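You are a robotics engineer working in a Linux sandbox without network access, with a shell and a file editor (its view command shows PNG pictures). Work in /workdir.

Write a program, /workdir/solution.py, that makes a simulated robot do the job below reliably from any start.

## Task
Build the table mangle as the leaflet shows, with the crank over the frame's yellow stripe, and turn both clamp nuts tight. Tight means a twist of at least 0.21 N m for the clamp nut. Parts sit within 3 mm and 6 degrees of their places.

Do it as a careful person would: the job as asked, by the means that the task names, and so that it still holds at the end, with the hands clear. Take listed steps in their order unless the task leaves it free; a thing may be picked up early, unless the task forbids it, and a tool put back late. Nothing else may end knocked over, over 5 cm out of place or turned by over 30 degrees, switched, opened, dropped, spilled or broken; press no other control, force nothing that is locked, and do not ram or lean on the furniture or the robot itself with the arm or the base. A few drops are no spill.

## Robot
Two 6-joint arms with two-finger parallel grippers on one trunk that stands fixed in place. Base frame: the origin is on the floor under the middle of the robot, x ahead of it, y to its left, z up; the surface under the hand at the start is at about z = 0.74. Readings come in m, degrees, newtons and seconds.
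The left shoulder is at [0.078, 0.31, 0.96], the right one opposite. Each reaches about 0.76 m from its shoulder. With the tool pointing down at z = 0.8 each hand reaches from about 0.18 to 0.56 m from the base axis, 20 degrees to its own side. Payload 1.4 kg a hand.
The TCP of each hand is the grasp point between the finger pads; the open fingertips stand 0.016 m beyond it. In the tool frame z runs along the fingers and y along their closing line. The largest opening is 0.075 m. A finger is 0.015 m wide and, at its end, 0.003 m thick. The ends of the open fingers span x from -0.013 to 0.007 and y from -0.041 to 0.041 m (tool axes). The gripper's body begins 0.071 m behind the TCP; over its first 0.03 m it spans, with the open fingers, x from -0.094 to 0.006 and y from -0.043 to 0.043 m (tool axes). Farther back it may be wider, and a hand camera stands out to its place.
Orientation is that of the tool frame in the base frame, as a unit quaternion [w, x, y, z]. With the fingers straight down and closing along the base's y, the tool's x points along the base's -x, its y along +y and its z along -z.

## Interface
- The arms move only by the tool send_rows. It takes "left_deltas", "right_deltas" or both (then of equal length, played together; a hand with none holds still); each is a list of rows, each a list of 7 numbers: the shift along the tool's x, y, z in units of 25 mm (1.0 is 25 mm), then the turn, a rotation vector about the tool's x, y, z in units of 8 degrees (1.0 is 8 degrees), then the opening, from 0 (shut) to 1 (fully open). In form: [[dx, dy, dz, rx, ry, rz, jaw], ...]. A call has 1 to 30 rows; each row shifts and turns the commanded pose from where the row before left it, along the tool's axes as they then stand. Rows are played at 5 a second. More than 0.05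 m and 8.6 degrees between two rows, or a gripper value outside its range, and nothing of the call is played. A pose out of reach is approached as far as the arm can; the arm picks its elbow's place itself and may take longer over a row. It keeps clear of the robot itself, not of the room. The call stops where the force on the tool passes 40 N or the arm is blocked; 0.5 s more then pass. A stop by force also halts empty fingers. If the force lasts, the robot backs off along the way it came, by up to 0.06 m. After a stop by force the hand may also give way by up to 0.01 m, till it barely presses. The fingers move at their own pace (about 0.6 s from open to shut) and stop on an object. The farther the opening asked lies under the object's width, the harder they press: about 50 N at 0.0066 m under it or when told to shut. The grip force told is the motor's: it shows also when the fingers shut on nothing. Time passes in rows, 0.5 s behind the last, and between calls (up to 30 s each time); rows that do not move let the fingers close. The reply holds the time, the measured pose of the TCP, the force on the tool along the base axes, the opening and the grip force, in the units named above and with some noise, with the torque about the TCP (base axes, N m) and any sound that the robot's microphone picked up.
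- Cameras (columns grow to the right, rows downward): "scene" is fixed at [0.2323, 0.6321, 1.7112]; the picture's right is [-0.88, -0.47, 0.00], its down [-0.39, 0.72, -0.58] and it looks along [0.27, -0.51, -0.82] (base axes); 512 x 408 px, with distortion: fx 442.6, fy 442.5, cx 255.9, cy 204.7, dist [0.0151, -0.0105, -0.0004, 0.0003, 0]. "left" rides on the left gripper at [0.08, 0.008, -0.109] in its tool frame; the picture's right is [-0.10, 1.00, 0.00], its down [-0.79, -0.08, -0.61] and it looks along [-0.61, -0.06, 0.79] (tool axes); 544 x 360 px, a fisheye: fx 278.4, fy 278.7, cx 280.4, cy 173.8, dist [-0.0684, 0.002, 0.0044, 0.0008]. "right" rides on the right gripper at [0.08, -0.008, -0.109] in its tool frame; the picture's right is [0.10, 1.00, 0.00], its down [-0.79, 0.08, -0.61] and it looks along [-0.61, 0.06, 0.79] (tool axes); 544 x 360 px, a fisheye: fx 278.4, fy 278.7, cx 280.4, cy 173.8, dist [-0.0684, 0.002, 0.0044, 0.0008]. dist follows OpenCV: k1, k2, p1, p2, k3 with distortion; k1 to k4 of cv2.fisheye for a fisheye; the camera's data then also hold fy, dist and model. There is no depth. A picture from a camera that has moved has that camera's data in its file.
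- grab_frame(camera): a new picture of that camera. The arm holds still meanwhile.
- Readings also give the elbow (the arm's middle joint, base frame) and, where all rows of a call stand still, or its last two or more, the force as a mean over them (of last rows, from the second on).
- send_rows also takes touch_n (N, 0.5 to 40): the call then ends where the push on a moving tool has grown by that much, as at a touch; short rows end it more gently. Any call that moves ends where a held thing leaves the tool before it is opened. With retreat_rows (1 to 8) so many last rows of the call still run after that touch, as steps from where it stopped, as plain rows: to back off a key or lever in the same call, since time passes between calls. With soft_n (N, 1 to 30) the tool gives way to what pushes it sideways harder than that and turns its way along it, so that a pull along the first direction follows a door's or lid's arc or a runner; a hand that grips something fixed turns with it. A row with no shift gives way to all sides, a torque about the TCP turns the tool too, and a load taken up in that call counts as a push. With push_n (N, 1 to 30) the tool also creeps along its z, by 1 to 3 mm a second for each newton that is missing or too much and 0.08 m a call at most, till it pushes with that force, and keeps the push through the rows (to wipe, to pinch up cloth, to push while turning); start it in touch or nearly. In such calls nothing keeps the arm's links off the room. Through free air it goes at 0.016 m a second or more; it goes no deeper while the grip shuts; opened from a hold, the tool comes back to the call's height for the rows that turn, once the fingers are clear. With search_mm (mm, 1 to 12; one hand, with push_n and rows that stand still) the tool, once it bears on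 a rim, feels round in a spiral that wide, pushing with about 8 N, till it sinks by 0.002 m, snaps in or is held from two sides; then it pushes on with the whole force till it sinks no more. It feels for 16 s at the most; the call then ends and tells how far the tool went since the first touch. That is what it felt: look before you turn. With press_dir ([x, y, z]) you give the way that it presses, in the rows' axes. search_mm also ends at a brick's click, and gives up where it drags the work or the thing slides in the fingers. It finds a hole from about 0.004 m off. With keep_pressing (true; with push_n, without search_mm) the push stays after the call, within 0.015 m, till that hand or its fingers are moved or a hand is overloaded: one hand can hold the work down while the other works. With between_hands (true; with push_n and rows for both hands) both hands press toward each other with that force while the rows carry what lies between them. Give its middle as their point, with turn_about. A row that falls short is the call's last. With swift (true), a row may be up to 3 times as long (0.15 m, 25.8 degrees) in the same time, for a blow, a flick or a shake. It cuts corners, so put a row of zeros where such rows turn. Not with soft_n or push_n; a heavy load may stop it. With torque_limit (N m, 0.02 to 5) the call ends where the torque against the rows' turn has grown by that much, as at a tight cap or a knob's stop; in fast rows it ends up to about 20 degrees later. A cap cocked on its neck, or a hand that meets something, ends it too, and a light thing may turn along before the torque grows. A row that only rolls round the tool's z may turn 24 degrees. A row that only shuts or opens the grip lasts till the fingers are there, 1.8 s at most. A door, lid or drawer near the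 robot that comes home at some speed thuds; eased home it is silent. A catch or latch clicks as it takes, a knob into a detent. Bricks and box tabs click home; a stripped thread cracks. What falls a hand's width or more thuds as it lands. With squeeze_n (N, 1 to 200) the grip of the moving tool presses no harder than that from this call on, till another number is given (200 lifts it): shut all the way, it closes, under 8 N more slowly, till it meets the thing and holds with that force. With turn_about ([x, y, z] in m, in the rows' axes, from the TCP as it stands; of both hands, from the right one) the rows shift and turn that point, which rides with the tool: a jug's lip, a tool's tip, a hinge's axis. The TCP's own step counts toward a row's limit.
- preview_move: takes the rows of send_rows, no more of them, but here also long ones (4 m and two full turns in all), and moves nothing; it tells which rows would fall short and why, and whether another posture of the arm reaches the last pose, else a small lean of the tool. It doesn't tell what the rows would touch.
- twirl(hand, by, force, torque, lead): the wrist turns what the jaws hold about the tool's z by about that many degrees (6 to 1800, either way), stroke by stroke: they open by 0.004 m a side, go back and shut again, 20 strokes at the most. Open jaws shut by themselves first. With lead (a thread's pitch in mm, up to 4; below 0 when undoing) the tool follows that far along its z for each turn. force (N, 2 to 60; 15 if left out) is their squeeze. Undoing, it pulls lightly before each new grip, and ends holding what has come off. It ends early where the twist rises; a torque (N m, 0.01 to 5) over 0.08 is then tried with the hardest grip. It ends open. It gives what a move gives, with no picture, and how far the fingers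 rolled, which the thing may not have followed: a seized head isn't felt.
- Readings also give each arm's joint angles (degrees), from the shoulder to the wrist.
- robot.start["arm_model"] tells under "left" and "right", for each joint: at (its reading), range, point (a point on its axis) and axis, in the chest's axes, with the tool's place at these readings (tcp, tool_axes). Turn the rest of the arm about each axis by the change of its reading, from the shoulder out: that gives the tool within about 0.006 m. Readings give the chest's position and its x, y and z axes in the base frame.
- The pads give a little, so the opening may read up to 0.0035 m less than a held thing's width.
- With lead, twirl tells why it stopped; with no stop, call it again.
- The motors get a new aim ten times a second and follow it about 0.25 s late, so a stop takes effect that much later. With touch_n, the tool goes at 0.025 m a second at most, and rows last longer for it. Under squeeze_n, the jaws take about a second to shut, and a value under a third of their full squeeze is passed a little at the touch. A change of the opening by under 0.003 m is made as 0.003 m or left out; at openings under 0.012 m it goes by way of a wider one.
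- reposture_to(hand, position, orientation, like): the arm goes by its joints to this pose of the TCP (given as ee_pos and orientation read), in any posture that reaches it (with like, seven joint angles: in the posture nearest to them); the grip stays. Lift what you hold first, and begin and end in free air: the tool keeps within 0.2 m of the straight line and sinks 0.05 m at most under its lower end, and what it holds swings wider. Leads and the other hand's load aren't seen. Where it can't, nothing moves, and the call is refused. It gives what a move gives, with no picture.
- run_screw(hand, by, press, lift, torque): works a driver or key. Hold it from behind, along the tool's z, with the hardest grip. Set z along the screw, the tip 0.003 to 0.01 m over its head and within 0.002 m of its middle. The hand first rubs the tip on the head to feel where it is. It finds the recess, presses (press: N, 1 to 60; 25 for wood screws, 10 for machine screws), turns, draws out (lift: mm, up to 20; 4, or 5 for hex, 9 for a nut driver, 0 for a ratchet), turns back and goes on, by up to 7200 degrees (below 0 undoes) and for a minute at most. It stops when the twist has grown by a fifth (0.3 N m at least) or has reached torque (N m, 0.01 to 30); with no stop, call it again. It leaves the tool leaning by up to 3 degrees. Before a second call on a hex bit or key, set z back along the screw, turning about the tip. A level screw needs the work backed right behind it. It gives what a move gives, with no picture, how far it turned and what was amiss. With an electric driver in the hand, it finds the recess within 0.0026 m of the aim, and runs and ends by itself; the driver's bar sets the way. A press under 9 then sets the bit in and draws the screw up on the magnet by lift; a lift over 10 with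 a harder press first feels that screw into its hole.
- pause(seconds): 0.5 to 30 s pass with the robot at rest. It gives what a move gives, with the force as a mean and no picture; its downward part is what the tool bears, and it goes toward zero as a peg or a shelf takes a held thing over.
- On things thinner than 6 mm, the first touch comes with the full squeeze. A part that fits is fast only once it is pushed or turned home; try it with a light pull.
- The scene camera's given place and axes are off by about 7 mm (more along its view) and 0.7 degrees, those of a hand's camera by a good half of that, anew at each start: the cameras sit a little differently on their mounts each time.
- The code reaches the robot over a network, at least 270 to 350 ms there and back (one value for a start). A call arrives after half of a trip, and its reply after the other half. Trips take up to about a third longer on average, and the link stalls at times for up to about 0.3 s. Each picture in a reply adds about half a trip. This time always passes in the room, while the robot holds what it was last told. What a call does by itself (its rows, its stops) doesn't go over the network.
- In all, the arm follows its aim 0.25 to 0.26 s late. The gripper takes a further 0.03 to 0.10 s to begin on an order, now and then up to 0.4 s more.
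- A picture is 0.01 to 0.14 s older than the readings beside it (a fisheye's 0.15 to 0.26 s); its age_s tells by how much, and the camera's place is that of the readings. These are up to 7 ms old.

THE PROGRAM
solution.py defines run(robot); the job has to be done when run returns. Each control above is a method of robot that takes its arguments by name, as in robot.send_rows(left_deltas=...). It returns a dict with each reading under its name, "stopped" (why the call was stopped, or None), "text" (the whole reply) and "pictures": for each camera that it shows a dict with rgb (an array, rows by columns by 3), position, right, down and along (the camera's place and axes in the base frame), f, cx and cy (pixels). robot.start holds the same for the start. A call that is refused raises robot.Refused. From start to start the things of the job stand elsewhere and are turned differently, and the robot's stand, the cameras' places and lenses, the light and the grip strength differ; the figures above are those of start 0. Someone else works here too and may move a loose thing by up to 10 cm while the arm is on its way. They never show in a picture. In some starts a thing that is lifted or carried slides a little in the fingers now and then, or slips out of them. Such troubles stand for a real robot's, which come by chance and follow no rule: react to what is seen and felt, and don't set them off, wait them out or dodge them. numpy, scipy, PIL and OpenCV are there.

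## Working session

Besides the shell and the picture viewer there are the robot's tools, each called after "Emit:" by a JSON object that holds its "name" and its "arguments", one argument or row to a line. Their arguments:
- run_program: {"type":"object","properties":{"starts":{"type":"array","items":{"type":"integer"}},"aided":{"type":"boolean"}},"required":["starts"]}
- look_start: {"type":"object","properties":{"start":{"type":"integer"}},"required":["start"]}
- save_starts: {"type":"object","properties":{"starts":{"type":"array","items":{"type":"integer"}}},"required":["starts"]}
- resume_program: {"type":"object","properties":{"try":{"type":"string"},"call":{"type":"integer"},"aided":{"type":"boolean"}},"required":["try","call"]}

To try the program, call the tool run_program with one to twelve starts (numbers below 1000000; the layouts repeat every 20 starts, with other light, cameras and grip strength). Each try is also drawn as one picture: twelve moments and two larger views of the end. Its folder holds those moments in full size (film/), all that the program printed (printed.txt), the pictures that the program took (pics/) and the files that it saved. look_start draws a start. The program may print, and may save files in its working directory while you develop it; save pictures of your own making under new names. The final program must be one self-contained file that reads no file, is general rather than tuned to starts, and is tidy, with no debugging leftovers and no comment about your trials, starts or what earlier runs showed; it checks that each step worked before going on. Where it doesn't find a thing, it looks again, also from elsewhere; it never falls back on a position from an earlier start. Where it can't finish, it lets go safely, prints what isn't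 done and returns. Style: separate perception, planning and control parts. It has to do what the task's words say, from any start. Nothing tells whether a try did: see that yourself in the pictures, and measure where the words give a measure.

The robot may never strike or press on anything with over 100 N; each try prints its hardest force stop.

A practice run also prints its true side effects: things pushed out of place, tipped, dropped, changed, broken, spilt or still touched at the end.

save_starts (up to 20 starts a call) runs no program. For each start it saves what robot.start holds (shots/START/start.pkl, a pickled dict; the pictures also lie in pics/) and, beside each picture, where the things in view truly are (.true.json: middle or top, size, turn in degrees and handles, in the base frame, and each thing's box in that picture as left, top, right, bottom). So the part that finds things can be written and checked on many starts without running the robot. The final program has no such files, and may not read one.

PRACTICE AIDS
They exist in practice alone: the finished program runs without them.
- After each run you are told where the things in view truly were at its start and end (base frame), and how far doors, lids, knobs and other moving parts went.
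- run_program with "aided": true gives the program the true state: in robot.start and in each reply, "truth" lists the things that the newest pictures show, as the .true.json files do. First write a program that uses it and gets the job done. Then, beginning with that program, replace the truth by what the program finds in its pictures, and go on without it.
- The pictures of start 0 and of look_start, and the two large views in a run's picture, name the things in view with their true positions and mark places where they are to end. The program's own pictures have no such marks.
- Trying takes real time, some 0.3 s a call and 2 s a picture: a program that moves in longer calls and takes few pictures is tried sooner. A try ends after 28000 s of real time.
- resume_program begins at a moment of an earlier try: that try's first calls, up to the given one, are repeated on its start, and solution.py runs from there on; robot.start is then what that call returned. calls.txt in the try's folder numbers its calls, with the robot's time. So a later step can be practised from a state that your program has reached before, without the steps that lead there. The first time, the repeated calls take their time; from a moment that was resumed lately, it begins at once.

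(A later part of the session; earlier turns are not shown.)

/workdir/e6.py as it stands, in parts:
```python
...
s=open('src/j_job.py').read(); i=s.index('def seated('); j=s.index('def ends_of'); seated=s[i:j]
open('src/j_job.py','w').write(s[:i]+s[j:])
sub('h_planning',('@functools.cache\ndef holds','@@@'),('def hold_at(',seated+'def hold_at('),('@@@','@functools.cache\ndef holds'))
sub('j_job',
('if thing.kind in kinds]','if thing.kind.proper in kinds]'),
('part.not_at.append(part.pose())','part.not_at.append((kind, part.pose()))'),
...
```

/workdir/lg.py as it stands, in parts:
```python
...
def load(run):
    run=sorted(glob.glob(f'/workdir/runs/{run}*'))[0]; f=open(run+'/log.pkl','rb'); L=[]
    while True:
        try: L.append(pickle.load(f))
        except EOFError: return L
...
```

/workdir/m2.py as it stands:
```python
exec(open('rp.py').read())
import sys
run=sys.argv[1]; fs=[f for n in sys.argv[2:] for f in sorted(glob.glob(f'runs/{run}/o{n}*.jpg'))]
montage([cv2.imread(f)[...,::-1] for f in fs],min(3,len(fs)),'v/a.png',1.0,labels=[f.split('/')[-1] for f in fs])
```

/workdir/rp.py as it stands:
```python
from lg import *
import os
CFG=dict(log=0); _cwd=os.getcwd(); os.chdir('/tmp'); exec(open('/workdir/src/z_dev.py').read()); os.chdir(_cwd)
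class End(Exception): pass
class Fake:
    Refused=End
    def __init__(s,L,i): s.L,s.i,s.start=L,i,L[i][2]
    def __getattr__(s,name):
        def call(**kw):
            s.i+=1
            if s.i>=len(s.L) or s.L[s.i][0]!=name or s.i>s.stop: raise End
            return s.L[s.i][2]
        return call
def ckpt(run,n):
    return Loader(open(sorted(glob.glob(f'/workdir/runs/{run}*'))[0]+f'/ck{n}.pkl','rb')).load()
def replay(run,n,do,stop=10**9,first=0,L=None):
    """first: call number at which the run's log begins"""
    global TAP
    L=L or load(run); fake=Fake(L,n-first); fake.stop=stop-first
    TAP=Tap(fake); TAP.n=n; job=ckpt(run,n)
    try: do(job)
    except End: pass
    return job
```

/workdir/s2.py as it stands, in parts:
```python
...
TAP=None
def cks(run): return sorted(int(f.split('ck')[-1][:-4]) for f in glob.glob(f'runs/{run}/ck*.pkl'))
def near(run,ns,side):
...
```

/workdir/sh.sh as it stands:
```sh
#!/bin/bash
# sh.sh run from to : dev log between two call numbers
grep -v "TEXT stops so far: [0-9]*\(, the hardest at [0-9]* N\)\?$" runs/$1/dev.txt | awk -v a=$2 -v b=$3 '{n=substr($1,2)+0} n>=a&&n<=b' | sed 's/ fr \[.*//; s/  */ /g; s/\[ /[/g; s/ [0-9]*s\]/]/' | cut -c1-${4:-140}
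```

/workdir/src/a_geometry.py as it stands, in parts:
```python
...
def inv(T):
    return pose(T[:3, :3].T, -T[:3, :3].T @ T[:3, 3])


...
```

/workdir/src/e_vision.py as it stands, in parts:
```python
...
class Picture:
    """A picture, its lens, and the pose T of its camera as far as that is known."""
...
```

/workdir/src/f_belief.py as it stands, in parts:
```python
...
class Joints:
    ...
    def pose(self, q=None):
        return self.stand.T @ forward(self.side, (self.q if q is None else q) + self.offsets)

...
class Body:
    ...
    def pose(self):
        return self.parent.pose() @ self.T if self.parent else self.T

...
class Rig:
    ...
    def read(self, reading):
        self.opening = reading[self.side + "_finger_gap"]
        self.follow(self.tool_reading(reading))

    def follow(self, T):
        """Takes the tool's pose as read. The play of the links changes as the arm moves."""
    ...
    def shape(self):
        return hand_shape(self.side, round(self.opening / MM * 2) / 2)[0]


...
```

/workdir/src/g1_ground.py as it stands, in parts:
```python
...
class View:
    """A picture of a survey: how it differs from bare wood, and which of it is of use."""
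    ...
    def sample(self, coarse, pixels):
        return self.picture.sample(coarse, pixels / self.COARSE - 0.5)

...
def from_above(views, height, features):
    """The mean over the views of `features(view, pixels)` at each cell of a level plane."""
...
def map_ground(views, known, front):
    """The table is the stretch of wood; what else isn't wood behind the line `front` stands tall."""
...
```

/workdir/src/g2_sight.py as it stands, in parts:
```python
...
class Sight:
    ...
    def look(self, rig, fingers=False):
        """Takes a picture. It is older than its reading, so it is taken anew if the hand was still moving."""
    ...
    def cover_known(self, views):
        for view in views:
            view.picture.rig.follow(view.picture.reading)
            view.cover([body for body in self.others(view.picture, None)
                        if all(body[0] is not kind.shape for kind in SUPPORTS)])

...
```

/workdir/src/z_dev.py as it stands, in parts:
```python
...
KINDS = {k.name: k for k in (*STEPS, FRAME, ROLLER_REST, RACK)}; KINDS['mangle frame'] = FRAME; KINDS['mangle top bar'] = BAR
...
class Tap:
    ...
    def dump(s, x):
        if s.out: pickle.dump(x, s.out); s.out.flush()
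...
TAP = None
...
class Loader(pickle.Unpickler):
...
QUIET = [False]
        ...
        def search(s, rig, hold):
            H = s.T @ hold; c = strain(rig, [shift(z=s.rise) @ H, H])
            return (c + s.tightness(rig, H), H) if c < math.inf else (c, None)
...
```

```bash
cd /workdir; ./sh.sh 046_start70 46 66 190 | grep -v "spot . frame"; python m2.py 046_start70 05 06 >/dev/null; ls runs/046_start70/o0[56]*; python - <<'EOF'
exec(open('/workdir/rp.py').read())
L=load('046_start70')
for i in range(50,66):
    n,kw,r=L[i]
    print(i,n,r.get('time'),[np.round(np.array(r[s+'_ee_pos'])*1e3).tolist() for s in ('left','right') if s+'_deltas' in kw], [(t['centre'],t['tilt']) for t in r.get('truth',[]) if t['name']=='clamp nut'] if n=='grab_frame' else '')
EOF
```

```text
[46] jaws left 30.6 F 0.0
[48] spot l bearing block True sc 0.41 n 99 su 0.8 / sc 0.41 n 98 su 0.4 err [3.6 0.6 -0.4]
[48] ===== carry clamp nut right (15, 0, 0) cost 0.6
[48] take clamp nut right (15, 0, 0) cost 0.6
[52] spot r clamp nut True sc 0.39 n 141 su 1.4 / sc 0.40 n 142 su 0.4 err [1.3 1.2 0.5]
[54] jaws right 28.8 F 30.6
[56] spot r clamp nut True sc 0.35 n 125 su 0.7 / sc 0.44 n 123 su 0.6 mo [-1. -1.7 1.3 -2.3 0. -0. ] err [1.3 0.3 0.8]
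[56] set_down right right (15, 0, 0) cost 0.6
[58] spot r clamp nut True sc 0.45 n 126 su 0.6 / sc 0.49 n 127 su 0.4 err [2.5 1.8 1. ]
[59] lower [1.2 1.5 -1.5]
[59] let_go right
[61] TEXT heard: thud, thud
[61] jaws right 33.6 F 0.0
[63] spot r clamp nut False sc 0.09 n 146 su 1.7 / sc 0.15 n 130 su 3.1 mo [-8.6 17.8 0.1 -0.1 0. -0.1] err [-159.6 -13.4 0.5]
[63] SETBACK a clamp nut isn't where it was set down
[63] survey
runs/046_start70/o052_nut.jpg
runs/046_start70/o056_nut.jpg
runs/046_start70/o058_frame.jpg
runs/046_start70/o058_nut.jpg
runs/046_start70/o063_nut.jpg
50 send_rows 152.0 [[349.0, -37.0, 808.0]] 
51 send_rows 153.8 [[350.0, -38.0, 808.0]] 
52 grab_frame None [] [([0.436, 0.04, 0.747], 0), ([0.354, -0.036, 0.747], 0)]
53 send_rows 159.8 [[351.0, -38.0, 761.0]] 
54 send_rows 162.1 [[350.0, -37.0, 761.0]] 
55 send_rows 164.2 [[349.0, -39.0, 800.0]] 
56 grab_frame None [] [([0.436, 0.04, 0.747], 0), ([0.351, -0.036, 0.785], 1)]
57 send_rows 166.7 [[274.0, 20.0, 805.0]] 
58 grab_frame None [] [([0.436, 0.04, 0.747], 0), ([0.275, 0.023, 0.79], 0)]
59 send_rows 172.5 [[271.0, 23.0, 761.0]] 
60 send_rows 174.3 [[271.0, 22.0, 761.0]] 
61 send_rows 175.9 [[271.0, 23.0, 761.0]] 
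62 send_rows 177.6 [[269.0, 20.0, 798.0]] 
63 grab_frame None [] [([0.436, 0.04, 0.747], 0), ([0.273, 0.026, 0.007], 0)]
64 send_rows 183.3 [[312.0, -433.0, 1053.0]] 
65 send_rows 186.6 [[282.0, 260.0, 1009.0]] 
```

```bash
cd /workdir; cat src/g1_ground.py | sed -n 1,150p; python - <<'EOF'
exec(open('/workdir/rp.py').read())
import cv2
L=load('046_start70')
ims=[L[i][2]['pictures'][L[i][1]['camera']]['rgb'] for i in (58,63)]
sc=L[0][2]['pictures']['scene']['rgb'][:360]
job=ckpt('046_start70',48); g=job.sight.ground
m=np.zeros(g.table.shape+(3,),'u1'); m[g.table]=(90,90,90); m[g.bare]=(200,200,200)
print(g.table.shape,[k for k in vars(g)])
m=cv2.resize(m[::-1,::-1],None,fx=1600/m.shape[1],fy=1600/m.shape[1],interpolation=cv2.INTER_NEAREST)
top=np.hstack(ims+[sc]); cv2.imwrite('v/a.png',np.vstack([top,m[:, :1600]])[...,::-1])
EOF
```

```text
# ======================================================================================
# Perception: the table as the pictures of a survey show it from above
# ======================================================================================

class Ground:
    """Maps, in cells on the plane of the table, of where the table is and where tall things stand."""

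    CELL, CORNER, CELLS = 0.0025, np.array([0.1, -0.8]), (320, 640)

    def __init__(self, table, tall):
        self.table, self.bare = table, table & ~tall
        self.tall_distance = self.distances(~tall)

    @classmethod
    def places(cls, height):
        x, y = (np.indices(cls.CELLS) + 0.5) * cls.CELL + cls.CORNER[:, None, None]
        return np.dstack([x, y, np.full_like(x, TABLE + height)]).astype("f4")

    @classmethod
    def distances(cls, free):
        return cv2.distanceTransform(free.astype("u1"), cv2.DIST_L2, 5) * cls.CELL

    @classmethod
    def lookup(cls, image, points):
        cells = np.clip(((points[..., :2] - cls.CORNER) / cls.CELL).astype(int), 0, np.array(cls.CELLS) - 1)
        return image[cells[..., 0], cells[..., 1]]

    @classmethod
    def relief(cls, bodies):
        """How high the bodies reach over each cell, or 0."""
        heights = np.zeros(cls.CELLS, "f4")
        solids = [apply(T, solid.points) for shape, T in bodies for solid in shape.solids]
        for points in sorted(solids, key=lambda points: points[:, 2].max()):
            cells = (points[:, :2] - cls.CORNER) / cls.CELL
            cv2.fillConvexPoly(heights, cv2.convexHull(cells[:, ::-1].astype("i4")), points[:, 2].max())
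        return heights

    @classmethod
    def footprint(cls, bodies):
        return cls.relief(bodies) > 0

    def spare(self, bodies):
        """How far each cell is from the bodies and from the end of the bare table."""
        return self.distances(self.bare & ~self.footprint(bodies))

    def from_tall(self, points):
        return self.lookup(self.tall_distance, points[points[:, 2] < TABLE + 0.3]).min(initial=1.0)


def edge_field(image, floor):
    """The direction of edges as a doubled angle, so that their sign doesn't count."""
    dx, dy = (np.atleast_3d(cv2.Sobel(image, -1, d, 1 - d)) / 8 for d in (1, 0))
    field = np.dstack([np.sum(dx * dx - dy * dy, 2), np.sum(2 * dx * dy, 2)])
    return field / (np.sum(dx * dx + dy * dy, 2) + floor ** 2)[..., None]


def likeness(contrast, paint):
    """How much (0 to 1) a contrast with the table looks like that of a paint."""
    expected = PAINT_TONES[paint] - PAINT_TONES[PAINT["table"]]
    along, size = np.maximum(contrast @ unit(expected), 0), np.sum(contrast ** 2, -1)
    if paint in (PAINT["pine"], PAINT["table"]):
        return np.clip(1 + contrast[..., 0] / 0.15, 0, 1.3)
    if paint == PAINT["hole"]:
        return np.clip(-contrast[..., 0] / 0.4, -0.2, 2)
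    return (along ** 2 / (size + (0.2 * np.linalg.norm(expected) + 0.02) ** 2)) ** 3


class View:
    """A picture of a survey: how it differs from bare wood, and which of it is of use."""

    COARSE = 4

    def __init__(self, picture):
        self.picture = picture
        pixels = (np.dstack(np.meshgrid(*(np.arange(n // self.COARSE) for n in picture.size))) + 0.5) * self.COARSE
        self.rays, self.inside = picture.rays(pixels), picture.inside(pixels)
        self.cover(picture.own)
        coarse = cv2.resize(picture.tone, self.inside.shape[::-1], interpolation=cv2.INTER_AREA)
        weight = self.clear * woodenness(coarse)
        self.hue = np.percentile(coarse[weight >= weight.max() / 2], 60, axis=0)[1:]
        for _ in range(3):
            sums = cv2.GaussianBlur(np.dstack([coarse * weight[..., None], weight]), (0, 0), 9)
            wood = (sums[..., :3] + 1e-4 * np.median(coarse, (0, 1))) / (sums[..., 3:] + 1e-4)
            weight = self.clear * woodenness(coarse) * np.exp(-np.sum((coarse - wood) ** 2, 2) / 0.15 ** 2)
        self.contrast = picture.tone - cv2.resize(wood, picture.size)

    def cover(self, bodies):
        nearness, self.paints = (a.reshape(self.inside.shape) for a in cast(bodies, self.rays.reshape(-1, 3))[:2])
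        self.nearness = nearness.astype("f4")
        self.clear = cv2.erode((self.inside & (nearness == 0)).astype("f4"), np.ones((3, 3)))

    def novelty(self, paint):
        """How much more each coarse pixel looks like the paint than like what is known to be there."""
        contrast = cv2.resize(self.contrast, self.inside.shape[::-1], interpolation=cv2.INTER_AREA)
        known = sum(likeness(contrast, other) * (self.paints == other) for other in np.unique(self.paints))
        return (likeness(contrast, paint) - known).astype("f4")

    def agreement(self, kind, T, others):
        """How much the telling paint of a kind, at T in the camera, stands out there; 0 if it is hidden."""
        ratings = [0.0]
        for solid in (solid for solid in kind.shape.solids if solid.paint == kind.mark):
            middle = solid.points.mean(0)
            inner, outer = (solid.points + middle) / 2, solid.points + 5 * MM * unit(solid.points - middle)
            rays = unit(apply(T, np.vstack([inner, outer])))
            nearness, paints, _ = cast([(kind.shape, T)], rays)
            pixels = self.picture.project(rays)
            shows = (nearness >= cast(others, rays)[0]) & self.picture.inside(pixels)
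            alike = likeness(self.picture.sample(self.contrast, pixels[None])[0], kind.mark)
            on, off = alike[shows & (paints == kind.mark)], alike[shows & (paints != kind.mark)]
            if len(on) > 1 and len(off) > 1:
                ratings.append(on.mean() - off.mean() - 0.15)
        return sum(ratings) / max(len(ratings) - 1, 1)

    def sample(self, coarse, pixels):
        return self.picture.sample(coarse, pixels / self.COARSE - 0.5)

    def look_up(self, points, by_depth=False):
        """The pixels of points, given by rows and columns, and how well each is seen.

        What is covered spoils the points before it too, unless this goes by depth."""
        X = apply(inv(self.picture.T).astype("f4"), points)
        pixels, distance = self.picture.project(X), np.linalg.norm(X, axis=-1)
        clear = self.sample(self.nearness, pixels) * (distance - 5 * MM) < 1 if by_depth else self.sample(self.clear, pixels)
        return pixels, self.picture.inside(pixels) * clear * 0.01 / distance ** 4


def woodenness(tone, hue=(0.22, 0.42), tolerance=(0.26, 0.24)):
    """How much (0 to 1) a tone looks like the table's, which strong light may bleach."""
    alike = np.exp(-np.sum(((tone[..., 1:] - hue) / tolerance) ** 4, -1))
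    return np.maximum(alike, np.clip((tone[..., 0] - 3.58) / 0.05, 0, 1)).astype("f4")


def from_above(views, height, features):
    """The mean over the views of `features(view, pixels)` at each cell of a level plane."""
    total, weights, places = 0, 0, Ground.places(height)
    for view in views:
        pixels, weight = view.look_up(places)
        total, weights = total + features(view, pixels) * weight[..., None], weights + weight
    return (total / (weights[..., None] + 0.003)).astype("f4")


def richest_run(profile):
    """The stretch over which a profile sums up highest, less a margin."""
    sums = np.r_[0, np.cumsum(profile)]
    end = np.argmax(sums - np.minimum.accumulate(sums))
    return slice(np.argmin(sums[:end + 1]) + 2, end - 2)


def map_ground(views, known, front):
    """The table is the stretch of wood; what else isn't wood behind the line `front` stands tall."""
(320, 640) ['table', 'bare', 'tall_distance']
```

View /workdir/v/a.png

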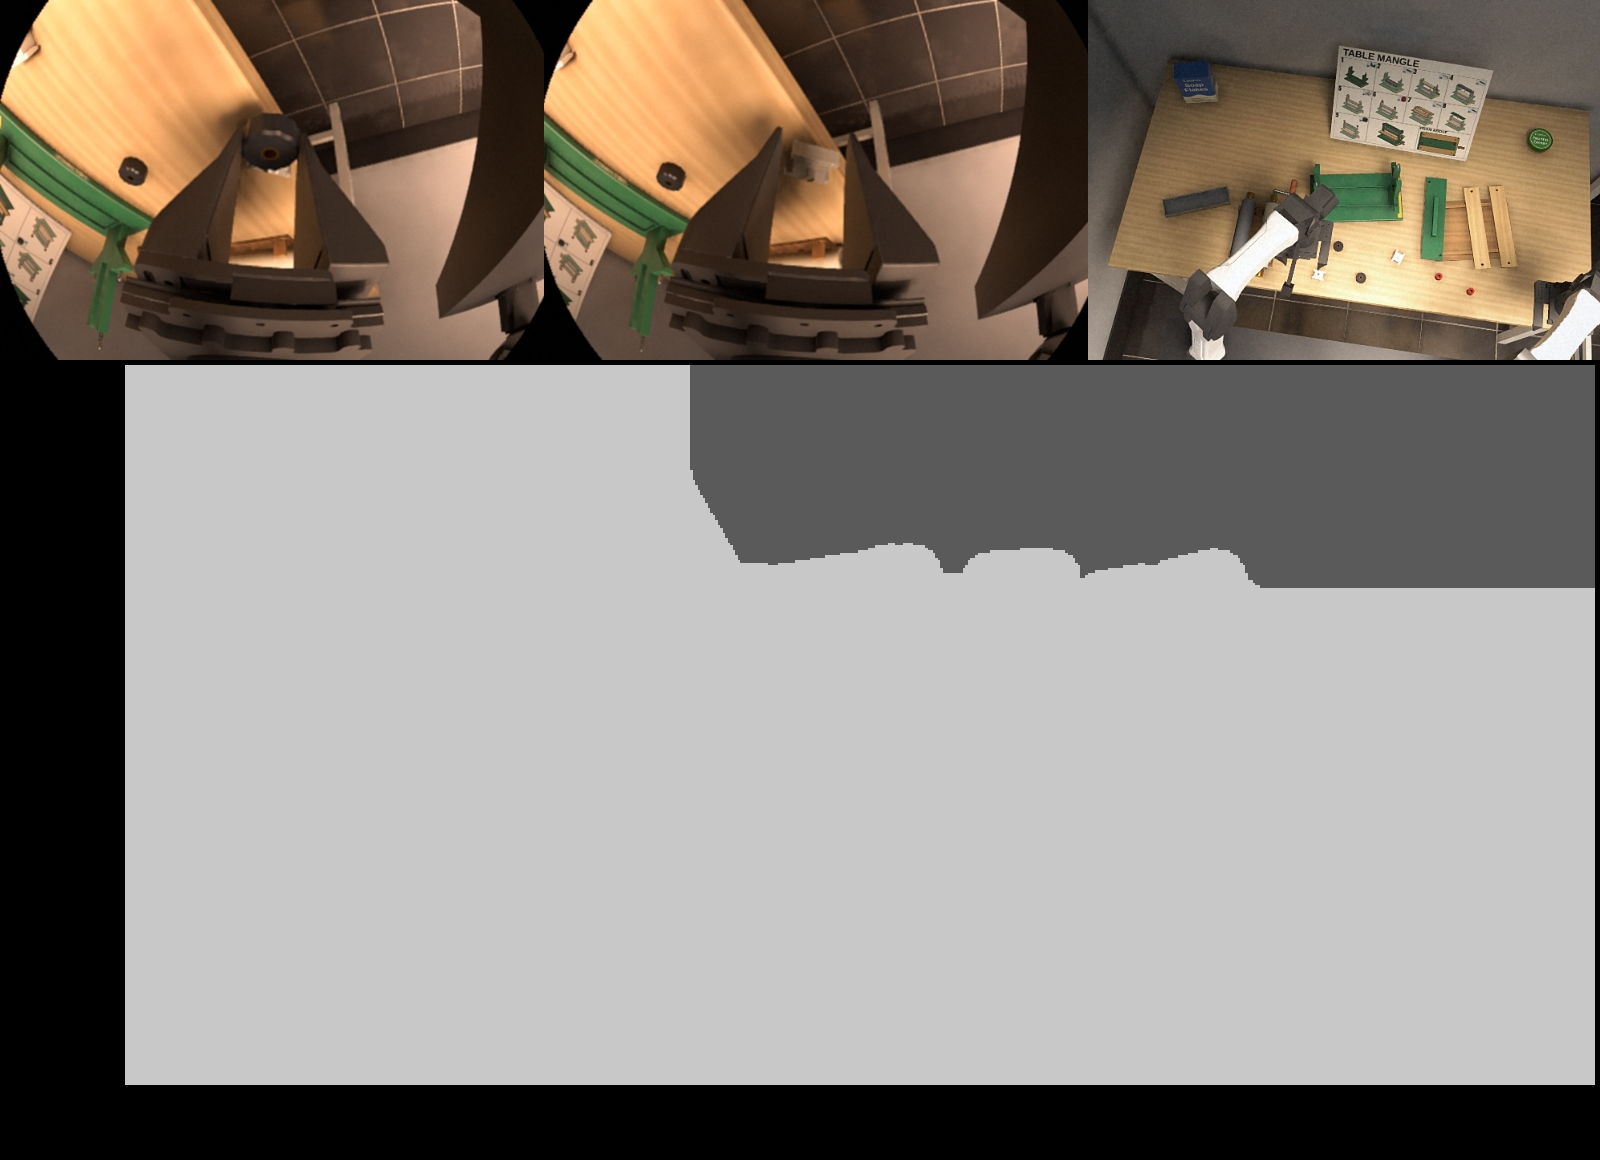

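```bash
cd /workdir; sed -n 149,175p src/g1_ground.py; cat sv.py; cat k1.py; ls sv | tr '\n' ' '; grep -n "tone" src/e_vision.py | head
```

```text
def map_ground(views, known, front):
    """The table is the stretch of wood; what else isn't wood behind the line `front` stands tall."""
    def features(view, pixels):
        wood = woodenness(view.picture.sample(view.picture.tone, pixels), view.hue, (0.2, 0.33 * view.hue[1]))
        return np.dstack([wood, 1 - wood])

    wood, strange = np.moveaxis(from_above(views, 0, features) > 0.45, 2, 0)
    wood, table = wood | Ground.footprint(known), np.zeros(Ground.CELLS, bool)
    table[tuple(richest_run(share / share.max() - 0.4) for share in (wood.mean(1), wood.mean(0)))] = True
    strange &= table & (Ground.places(0)[..., 0] > front) & (Ground.distances(~Ground.footprint(known)) > 0.03)
    tall = cv2.morphologyEx(strange.astype("u1"), cv2.MORPH_OPEN, np.ones((17, 17)))
    tall = cv2.morphologyEx(tall, cv2.MORPH_CLOSE, np.ones((41, 41)))
    for contour in cv2.findContours(tall, cv2.RETR_EXTERNAL, cv2.CHAIN_APPROX_SIMPLE)[0]:
        cv2.fillConvexPoly(tall, cv2.convexHull(contour), 1)
    return Ground(table, (tall > 0) & (Ground.distances(~Ground.footprint(known)) > 0.03))


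def stencils(kind, yaws, paints):
    """For each yaw, weights round the middle of a kind, seen from above, for its paints and its edges."""
    half = int(kind.shape.radius / Ground.CELL) + 6
    size = (2 * half + 1,) * 2
    cells = np.dstack([*(np.indices(size) - half) * Ground.CELL, np.full(size, -3.0)])
    nearness, painted, _ = (a.reshape(*size, -1)[..., 0] for a in kind.shape.cast(3 * UP, cells.reshape(-1, 3) / 3))
    layers = [np.where(nearness > 0, np.minimum(3.01 - 1 / np.maximum(nearness, 0.1), 0.03), 0)]
    for paint, width in zip(paints, (12 * MM, 6 * MM)):
        body = (painted == paint) & (nearness > 0)
        ring = ~body & (Ground.distances(~body) < width)
"""extract the first survey of runs into small files"""
from lg import *
import os,sys
os.makedirs('sv',exist_ok=True)
for d in sorted(glob.glob(f'runs/{sys.argv[1]}_*')):
    f=open(d+'/log.pkl','rb'); L=[]
    import re
    n=int(re.search(r'\[(\d+) \d+s\] (=====|SETBACK|end, cpu)',open(d+'/dev.txt').read()).group(1))
    for i in range(n+1): L.append(pickle.load(f))
    pickle.dump(L,open('sv/'+d[5:]+'.pkl','wb')); print(d,n,end='; ')
exec(open('o1.py').read().split("if __name__")[0])
import time
say=lambda *a:None; CFG["list"]=os.environ.get("LIST")
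for name in sys.argv[1:]:
    QUIET[0]=True; job,pics,L=survey(name); t0=time.time(); s=job.sight
    s.take_stock(pics)
    print(name,'|'.join(s.report),f'{time.time()-t0:.0f}s',flush=True)
    g=s.ground; im=np.dstack([g.table*120,(g.tall_distance==0)*255,Ground.footprint([t.body for t in s.things if not t.lost])*255]).astype('u1')[::-1,::-1]
    cv2.imwrite(f'v/g_{name}.png',im)
026_start0.pkl 026_start1.pkl 026_start2.pkl 026_start5.pkl 026_start6.pkl 026_start7.pkl 032_start0.pkl 032_start1.pkl 032_start10.pkl 032_start2.pkl 032_start3.pkl 032_start4.pkl 032_start6.pkl 032_start7.pkl 032_start8.pkl 032_start9.pkl 034_start11.pkl 034_start13.pkl 034_start15.pkl 034_start17.pkl 034_start2.pkl 034_start7.pkl 035_start15.pkl 035_start18.pkl 035_start19.pkl 035_start21.pkl 035_start23.pkl 035_start28.pkl 035_start29.pkl 035_start31.pkl 039_start32.pkl 039_start34.pkl 039_start35.pkl 039_start36.pkl 039_start38.pkl 039_start39.pkl 039_start43.pkl 039_start48.pkl 8:def tones(rgb):
13:PAINT_TONES = tones(list(PAINTS.values()))
28:        self.tone = tones(cv2.GaussianBlur(self.rgb, (0, 0), 0.7))
69:        """Slopes of tone along the rows and the columns, scaled so that blur doesn't lessen them."""
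71:            soft = cv2.GaussianBlur(self.tone, (0, 0), blur)
135:        """How much (0 to 1) slopes of tone, an array per point, look like the expected edges."""
```

```bash
cd /workdir; cat rp.py | head -40; cat o1.py | head -24; ls runs/*/log.pkl | awk -F/ '{print $2}' | tr '\n' ' '; sed -n 1,62p src/e_vision.py
```

```text
from lg import *
import os
CFG=dict(log=0); _cwd=os.getcwd(); os.chdir('/tmp'); exec(open('/workdir/src/z_dev.py').read()); os.chdir(_cwd)
class End(Exception): pass
class Fake:
    Refused=End
    def __init__(s,L,i): s.L,s.i,s.start=L,i,L[i][2]
    def __getattr__(s,name):
        def call(**kw):
            s.i+=1
            if s.i>=len(s.L) or s.L[s.i][0]!=name or s.i>s.stop: raise End
            return s.L[s.i][2]
        return call
def ckpt(run,n):
    return Loader(open(sorted(glob.glob(f'/workdir/runs/{run}*'))[0]+f'/ck{n}.pkl','rb')).load()
def replay(run,n,do,stop=10**9,first=0,L=None):
    """first: call number at which the run's log begins"""
    global TAP
    L=L or load(run); fake=Fake(L,n-first); fake.stop=stop-first
    TAP=Tap(fake); TAP.n=n; job=ckpt(run,n)
    try: do(job)
    except End: pass
    return job
exec(open('rp.py').read())
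import sys
QUIET[0]=True
def survey(name,stock=None):
    global TAP
    L=pickle.load(open(f'sv/{name}.pkl','rb')); fake=Fake(L,0); fake.stop=1e9; TAP=Tap(fake); job=Job(TAP); pics=[]; TRUTHS.clear(); TRUTHS.extend(L[0][2]['truth'])
    for i in range(1,len(L)):
        n,kw,r=L[i]
        if n=='send_rows':
            for a in job.arms: a.read(r)
        elif kw['camera']!='scene': fake.i=i-1; pics.append(job.sight.look(job.arms[kw['camera']=='right'],fingers=True))
    return job,pics,L
if __name__=='__main__':
  ims=[]
  for name in sys.argv[1:]:
    job,pics,L=survey(name); truth_stock(job.sight,pics)
    X,Y=np.mgrid[.15:.85:.002,-.75:.75:.002]; P=np.stack([X,Y,X*0+.75],-1); lay=[]
    for p in pics:
        job.sight.place(p); Xc=apply(inv(p.T),P.reshape(-1,3)); px=p.project(Xc); d=np.linalg.norm(Xc,axis=1)
        ok=p.inside(px)&(d<.75)
        gp=np.mgrid[0:360:4,0:544:4][::-1].reshape(2,-1).T; near=cast(p.own+[(FRAME.shape,inv(p.T)@job.frame.pose())],p.rays(gp))[0].reshape(90,136)
        hid=cv2.dilate((near>0).astype('u1'),np.ones((3,3))); ok&=hid[np.clip(px[:,1]/4,0,89).astype(int),np.clip(px[:,0]/4,0,135).astype(int)]==0
        c=p.sample(p.rgb,px.reshape(*X.shape,2)); ok=ok.reshape(X.shape); m=np.median(c[ok&(X>.3)&(X<.65)&(abs(Y)<.5)],0); c=c/m*[200,160,110]; c[~ok]=np.nan; lay.append(c)
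    im=np.nan_to_num(np.nanmedian(lay,0)); ims.append(np.clip(im,0,255).astype('u1')[::-1,::-1])
003_start12 004_start12 005_start0 006_start14 006_start16 006_start5 006_start8 007_start16 008_start14 009_start5 010_start14 010_start5 011_start14 011_start5 012_start5 013_start0 014_start0 015_start0 016_start0 017_start0 018_start0 019_start0 020_start0 021_start0 022_start0 023_start0 023_start5 024_start0 024_start5 025_start0 025_start5 025_start8 026_start0 026_start1 026_start2 026_start5 026_start6 026_start7 027_start5 028_start5 029_start5 030_start5 031_start5 032_start0 032_start1 032_start10 032_start2 032_start3 032_start4 032_start6 032_start7 032_start8 032_start9 034_start11 034_start13 034_start15 034_start17 034_start2 034_start7 035_start15 035_start18 035_start19 035_start21 035_start23 035_start28 035_start29 035_start31 036_start18 037_start18 038_start18 039_start32 039_start34 039_start35 039_start36 039_start38 039_start39 039_start43 039_start48 040_start41 040_start52 040_start53 040_start55 040_start58 040_start59 040_start63 040_start68 041_start52 042_start52 043_start52 044_start52 045_start52 046_start60 046_start62 046_start64 046_start65 046_start66 046_start67 046_start69 046_start70 046_start71 046_start75 # ======================================================================================
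# Perception: pictures, and fitting shapes to their edges
# ======================================================================================

TONE_AXES = np.array([[0.22, 0.22, 0.22], [1.3, -1.3, 0.0], [0.5, 0.5, -1.0]], "f4")


def tones(rgb):
    """Log brightness and two log colour ratios, so that shade hardly counts."""
    return np.log(np.asarray(rgb, "f4") + 14) @ TONE_AXES.T


PAINT_TONES = tones(list(PAINTS.values()))


class Picture:
    """A picture, its lens, and the pose T of its camera as far as that is known."""

    def __init__(self, data):
        self.rgb = np.asarray(data["rgb"], "f4")
        self.focus = np.array([data["f"], data.get("fy", data["f"])])
        self.centre = np.array([data["cx"], data["cy"]])
        self.dist = np.asarray(data.get("dist", np.zeros(5)), float)
        self.fisheye = data.get("model") == "fisheye"
        axes = np.c_[data["right"], data["down"], data["along"]]
        self.T = pose(Rotation.from_matrix(axes).as_matrix(), data["position"])
        self.size = np.array(self.rgb.shape[1::-1])
        self.tone = tones(cv2.GaussianBlur(self.rgb, (0, 0), 0.7))
        self.own = []
        self.slope_maps = {}

    def project(self, X):
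        """Pixels of points given in the camera's frame."""
        k = self.dist
        if self.fisheye:
            r = np.maximum(np.hypot(X[..., 0], X[..., 1]), 1e-9)
            t = np.minimum(np.arctan2(r, X[..., 2]), 1.6)
            s = t * t
            flat = X[..., :2] * (t * (1 + s * (k[0] + s * (k[1] + s * (k[2] + s * k[3])))) / r)[..., None]
        else:
            flat = X[..., :2] / np.maximum(X[..., 2:], 1e-3)
            x, y = flat[..., 0], flat[..., 1]
            s = np.minimum(x * x + y * y, 1.5)
            lean = np.stack([2 * k[2] * x * y + k[3] * (s + 2 * x * x),
                             k[2] * (s + 2 * y * y) + 2 * k[3] * x * y], -1)
            flat = flat * (1 + s * (k[0] + s * (k[1] + s * k[4])))[..., None] + lean
        return flat * self.focus + self.centre

    def rays(self, pixels):
        """Unit rays through pixels, in the camera's frame."""
        flat = (np.asarray(pixels, float) - self.centre) / self.focus
        guess = flat
        for _ in range(4):
            if self.fisheye:
                t = np.linalg.norm(guess, axis=-1, keepdims=True)
                ray = np.concatenate([guess * np.sinc(t / np.pi), np.cos(t)], -1)
            else:
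                ray = unit(np.concatenate([guess, np.ones_like(guess[..., :1])], -1))
            guess = guess + flat - (self.project(ray) - self.centre) / self.focus
        return ray

    def inside(self, pixels, margin=3):
```

```bash
cd /workdir; mkdir -p vw; cat > vw.py <<'EOF'
exec(open('rp.py').read())
import sys,re
QUIET[0]=True
for d in [d for b in sys.argv[1:] for d in sorted(glob.glob(f'runs/{b}_*'))]:
    try:
        n=min(int(re.search(r'ck(\d+)',f).group(1)) for f in glob.glob(d+'/ck*.pkl'))
        f=open(d+'/log.pkl','rb'); L=[pickle.load(f) for i in range(n+1)]
        fake=Fake(L,0); fake.stop=1e9; TAP=Tap(fake); job=ckpt(d[5:],n); s=job.sight; out=[]
        for i in range(1,len(L)):
            nme,kw,r=L[i]
            if nme=='send_rows':
                for a in job.arms: a.read(r)
            elif kw['camera']!='scene':
                a=job.arms[kw['camera']=='right']; fake.i=i-1; a.follow(Picture(r['pictures'][a.side]).T@inv(a.mount)); p=s.look(a); v=View(p); s.cover_known([v])
                out.append((r['pictures'][a.side],p.T,v.nearness,v.clear,v.hue))
        pickle.dump((out,[(t.kind.name,t.pose()) for t in s.things if not t.lost]),open(f'vw/{d[5:]}.pkl','wb')); print(d[5:],len(out),end='; ',flush=True)
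    except Exception as e: print(d,'ERR',repr(e)[:60])
EOF
(python vw.py 046 040 039 > /tmp/a.txt 2>&1 &  python vw.py 035 034 032 026 > /tmp/b.txt 2>&1; wait); cat /tmp/a.txt /tmp/b.txt | cut -c1-900
```

```text
046_start60 13; 046_start62 20; 046_start64 12; 046_start65 18; 046_start66 13; 046_start67 12; 046_start69 12; 046_start70 16; 046_start71 12; 046_start75 12; 040_start41 12; 040_start52 12; 040_start53 12; 040_start55 12; 040_start58 17; 040_start59 16; 040_start63 12; 040_start68 12; 039_start32 12; 039_start34 12; 039_start35 12; 039_start36 12; 039_start38 14; 039_start39 12; 039_start43 11; 039_start48 12; 035_start15 18; 035_start18 14; 035_start19 16; 035_start21 16; 035_start23 16; 035_start28 12; 035_start29 14; 035_start31 12; 034_start11 14; 034_start13 12; 034_start15 18; 034_start17 12; 034_start2 20; 034_start7 14; 032_start0 12; 032_start1 12; 032_start10 12; 032_start2 12; 032_start3 12; 032_start4 12; 032_start6 12; 032_start7 12; 032_start8 12; 032_start9 12; 026_start0 12; 026_start1 12; 026_start2 12; 026_start5 12; 026_start6 12; 026_start7 12; 
```

```bash
cd /workdir; cat > vw2.py <<'EOF'
exec(open('rp.py').read())
import sys
def views_of(name):
    out,known=pickle.load(open(f'vw/{name}.pkl','rb')); vs=[]
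    for data,T,nearness,clear,hue in out:
        v=View.__new__(View); v.picture=Picture(data); v.picture.T=T; v.nearness,v.clear,v.hue=nearness,clear,hue; vs.append(v)
    return vs,[(KINDS[k].shape,T) for k,T in known]
NAMES=[os.path.basename(f)[:-4] for f in sorted(glob.glob('vw/*.pkl'))]
def strip(name,rows=slice(8,120)):
    vs,known=views_of(name); g=map_ground(vs,known,known[0][1][0,3]+.08)
    im=from_above(vs,0,lambda v,p:v.picture.sample(v.picture.rgb,p)).clip(0,255).astype('u1')
    e=g.table&~cv2.erode(g.table.astype('u1'),np.ones((3,3))).astype(bool); e[:,::4]=False; e[:,1::4]=False; im[e]=(0,255,255)
    xs=np.nonzero(g.table.any(1))[0]; ys=np.nonzero(g.table.any(0))[0]
    im=np.ascontiguousarray(im[rows][::-1,::-1]); cv2.putText(im,f'{name[1:3]}_{name[9:]} {100+2.5*xs[0]:.0f}',(2,108),0,.45,(255,0,255),1); return im
if __name__=='__main__':
    names=[n for n in NAMES if n[:3] in sys.argv[1:] or n in sys.argv[1:]]
    ims=[strip(n) for n in names]
    while len(ims)%3: ims.append(ims[0]*0)
    cv2.imwrite('v/a.png',np.vstack([np.hstack(ims[i:i+3]) for i in range(0,len(ims),3)])[...,::-1])
EOF
time python vw2.py 046 040 039 035
```

```text
real	0m42.994s
user	0m42.732s
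sys	0m1.232s
```

View /workdir/v/a.png

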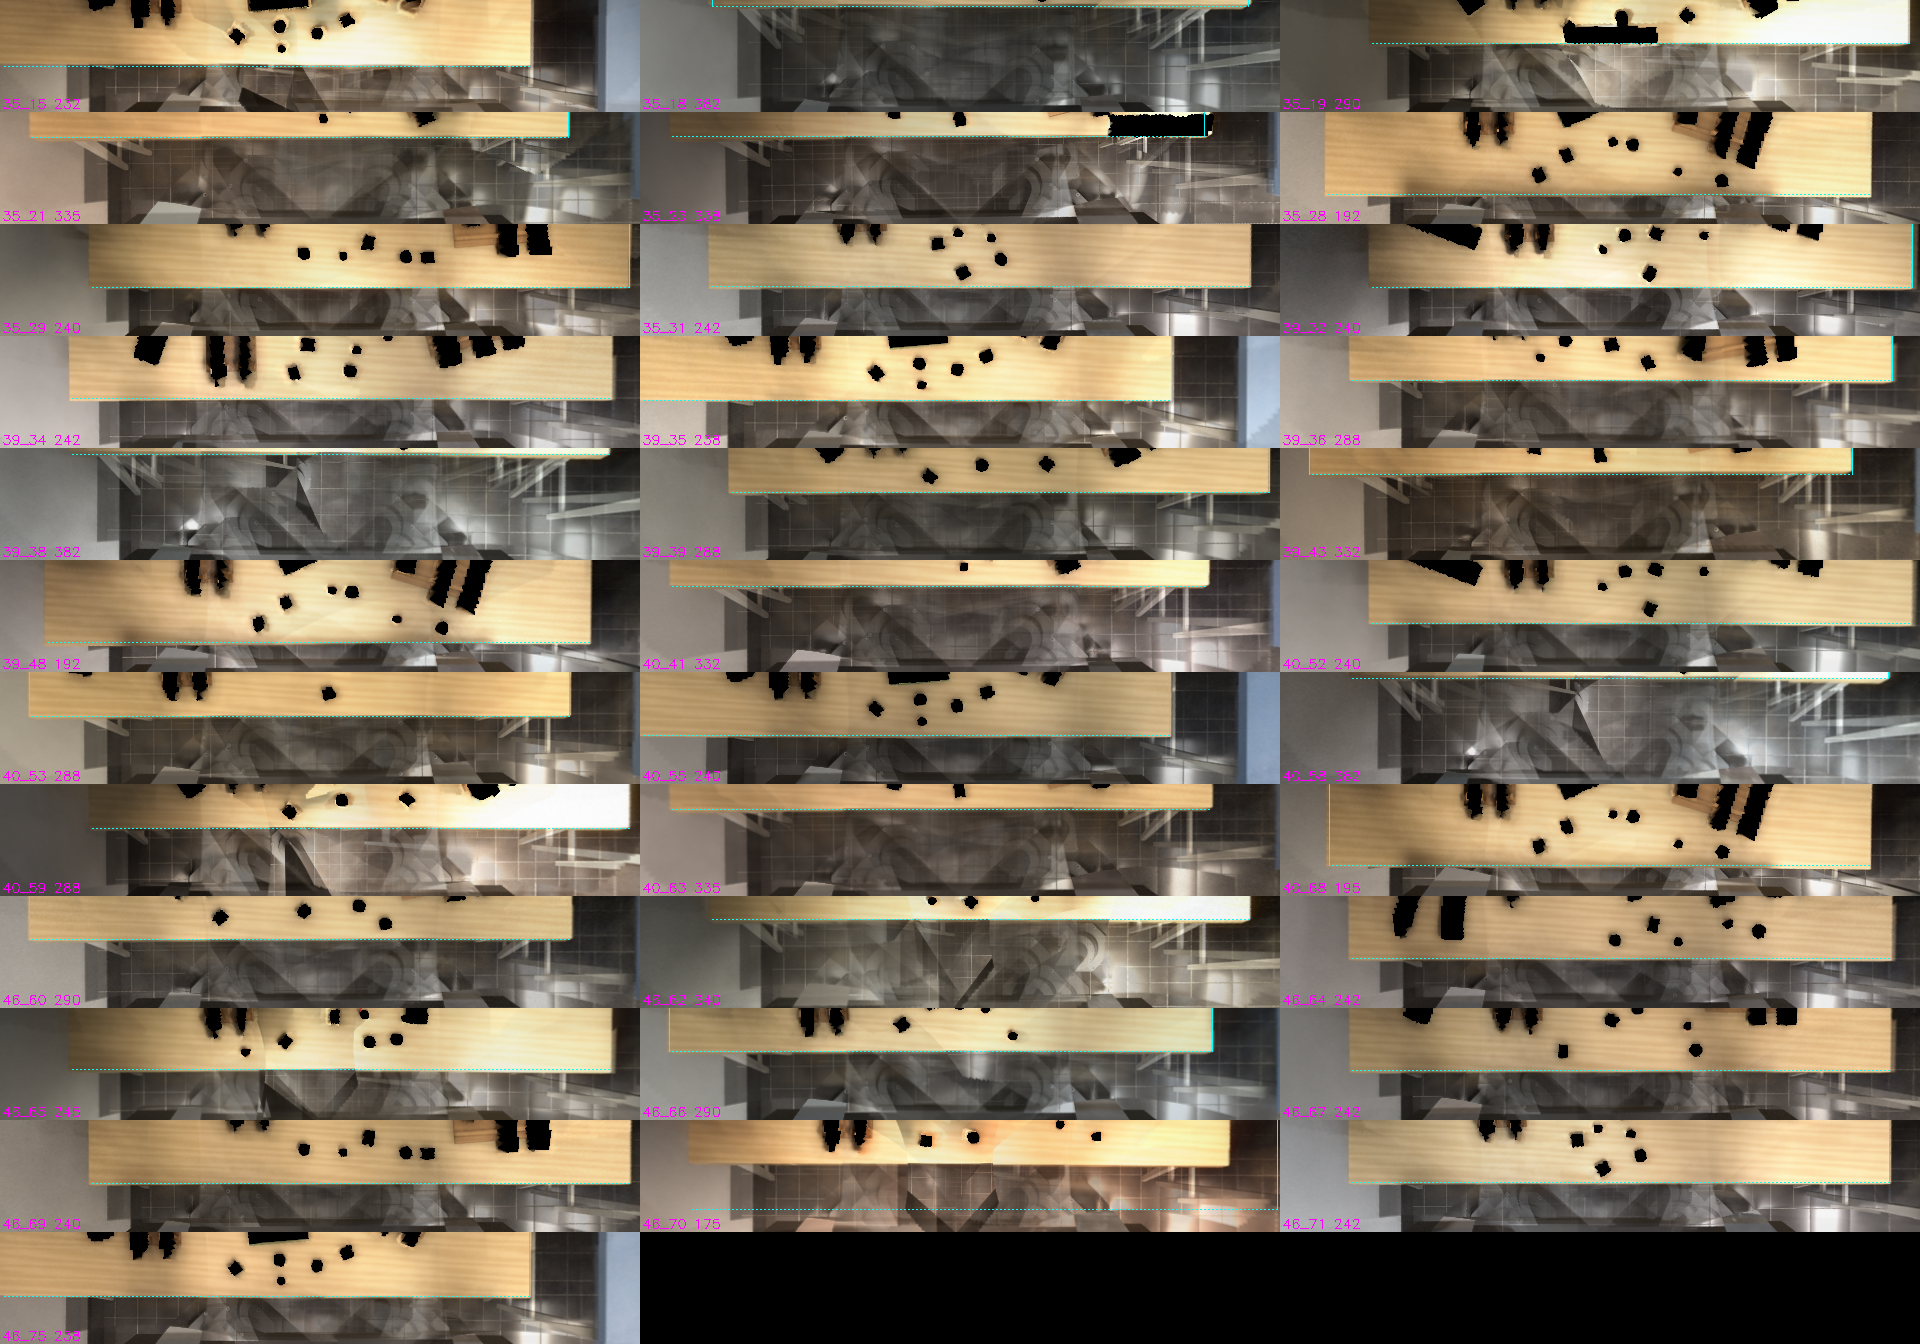

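```bash
cd /workdir; cat > vw3.py <<'EOF'
exec(open('vw2.py').read().split("if __name__")[0])
def steps(tone,q):
    d=np.linalg.norm(tone[4:]-tone[:-4],axis=2); return np.r_[0,0,np.percentile(d,q,axis=1),0,0]
for name in NAMES:
    vs,known=views_of(name)
    for v in vs: v.clear=np.maximum(v.clear,0)
    g=map_ground(vs,known,known[0][1][0,3]+.08); xs=np.nonzero(g.table.any(1))[0]; ys=np.nonzero(g.table.any(0))[0]
    f=from_above(vs,0,lambda v,p:np.dstack([v.picture.sample(v.picture.tone,p),np.ones(p.shape[:2])])); tone=f[...,:3]/(f[...,3:]+1e-6)
    sx=steps(tone[:,120:520],30); k=np.argmax(sx[:150]); sy=steps(tone[k+4:k+4+160].swapaxes(0,1),25)
    r=np.argmax(sy[:200]); l=440+np.argmax(sy[440:]); o=sx[:150].copy(); o[max(k-5,0):k+6]=0
    print(name[1:3]+name[9:],f'x {k-xs[0]:3d} {sx[k]:.2f}/{o.max():.2f} | r {r-ys[0]:3d} {sy[r]:.2f} l {l-ys[-1]:3d} {sy[l]:.2f} in {sy[r+6:l-6].max():.2f}',end='\n' if NAMES.index(name)%2 else '  ||  ')
EOF
python vw3.py
```

```text
260 x  -1 0.61/0.09 | r  -3 0.37 l   3 0.21 in 0.04  ||  261 x  -1 0.42/0.15 | r  -3 0.61 l   3 0.18 in 0.07
262 x   0 0.42/0.16 | r  -1 0.55 l   2 0.18 in 0.08  ||  265 x   0 0.50/0.13 | r  -1 0.58 l   2 0.20 in 0.10
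266 x  -2 0.62/0.11 | r  -2 0.55 l   3 0.21 in 0.04  ||  267 x  -1 0.48/0.08 | r  -1 0.47 l   2 0.23 in 0.03
320 x  -2 0.61/0.11 | r  -3 0.34 l   3 0.21 in 0.05  ||  321 x   0 0.42/0.16 | r  -3 0.58 l   3 0.18 in 0.05
3210 x   0 0.60/0.20 | r  -2 0.42 l   3 0.20 in 0.04  ||  322 x   0 0.41/0.19 | r  -2 0.51 l   2 0.16 in 0.08
323 x  -1 0.49/0.08 | r  -3 0.40 l   3 0.22 in 0.05  ||  324 x  -2 0.55/0.10 | r  -2 0.53 l   3 0.24 in 0.02
326 x  -1 0.62/0.10 | r  -3 0.54 l   3 0.21 in 0.04  ||  327 x  -1 0.47/0.08 | r  -1 0.47 l   2 0.23 in 0.04
328 x  -2 0.44/0.17 | r  -4 0.27 l   3 0.21 in 0.05  ||  329 x  -2 0.52/0.09 | r  -3 0.46 l   3 0.26 in 0.03
3411 x  -1 0.55/0.09 | r  -3 0.51 l   3 0.24 in 0.03  ||  3413 x  -1 0.55/0.13 | r  -3 0.43 l   2 0.21 in 0.05
3415 x  -1 0.53/0.12 | r  -2 0.51 l -176 0.04 in 0.08  ||  3417 x   0 0.46/0.09 | r  -2 0.48 l   3 0.21 in 0.04
342 x   0 0.40/0.11 | r   0 0.37 l   2 0.14 in 0.06  ||  347 x  -1 0.48/0.08 | r  -2 0.34 l   1 0.22 in 0.04
3515 x   1 0.53/0.12 | r  -1 0.48 l -174 0.03 in 0.07  ||  3518 x   0 0.40/0.07 | r  -4 0.35 l   4 0.20 in 0.03
3519 x  -1 0.47/0.15 | r  -3 0.45 l   2 0.20 in 0.07  ||  3521 x   0 0.46/0.08 | r  -1 0.44 l   2 0.20 in 0.04
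3523 x   0 0.50/0.19 | r -69 0.19 l   3 0.17 in 0.17  ||  3528 x  -2 0.38/0.13 | r  -2 0.57 l   2 0.23 in 0.04
3529 x  -1 0.59/0.13 | r  -3 0.36 l   2 0.21 in 0.03  ||  3531 x  -2 0.54/0.10 | r  -2 0.54 l   3 0.24 in 0.03
3932 x  -1 0.57/0.15 | r  -1 0.52 l   2 0.19 in 0.04  ||  3934 x  -2 0.53/0.13 | r  -2 0.52 l   3 0.22 in 0.04
3935 x  -1 0.54/0.12 | r  -2 0.37 l -187 0.04 in 0.05  ||  3936 x  -1 0.56/0.09 | r  -1 0.45 l   2 0.21 in 0.04
3938 x   1 0.35/0.12 | r  -1 0.36 l   2 0.17 in 0.04  ||  3939 x  -1 0.57/0.11 | r  -1 0.48 l   3 0.23 in 0.03
3943 x   1 0.43/0.21 | r   0 0.42 l   1 0.23 in 0.03  ||  3948 x  -2 0.36/0.13 | r  -1 0.58 l   3 0.24 in 0.05
4041 x   0 0.47/0.13 | r  -2 0.43 l   2 0.20 in 0.04  ||  4052 x  -1 0.53/0.10 | r  -2 0.49 l   3 0.25 in 0.03
4053 x  -1 0.53/0.09 | r  -2 0.35 l   2 0.21 in 0.05  ||  4055 x  -2 0.56/0.09 | r  -2 0.37 l -178 0.03 in 0.05
4058 x   1 0.33/0.12 | r  -3 0.45 l   1 0.13 in 0.05  ||  4059 x   0 0.46/0.15 | r  -1 0.63 l   2 0.15 in 0.05
4063 x  -1 0.40/0.10 | r  -2 0.39 l   2 0.19 in 0.04  ||  4068 x  -2 0.37/0.13 | r  -1 0.61 l   3 0.23 in 0.04
4660 x  -1 0.55/0.13 | r  -3 0.32 l   3 0.19 in 0.05  ||  4662 x  -1 0.44/0.06 | r   1 0.56 l   3 0.13 in 0.06
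4664 x  -2 0.52/0.09 | r  -3 0.51 l   3 0.25 in 0.02  ||  4665 x  -2 0.40/0.09 | r  -1 0.51 l   3 0.14 in 0.07
4666 x  -1 0.48/0.10 | r  -2 0.43 l   3 0.21 in 0.05  ||  4667 x  -2 0.52/0.11 | r  -1 0.48 l   3 0.24 in 0.03
4669 x  -1 0.52/0.11 | r  -1 0.54 l   2 0.26 in 0.03  ||  4670 x  45 0.57/0.06 | r  47 0.23 l   2 0.17 in 0.05
4671 x  -2 0.54/0.10 | r  -2 0.58 l   2 0.25 in 0.03  ||  4675 x  -1 0.53/0.08 | r  -2 0.33 l -178 0.04 in 0.05
```

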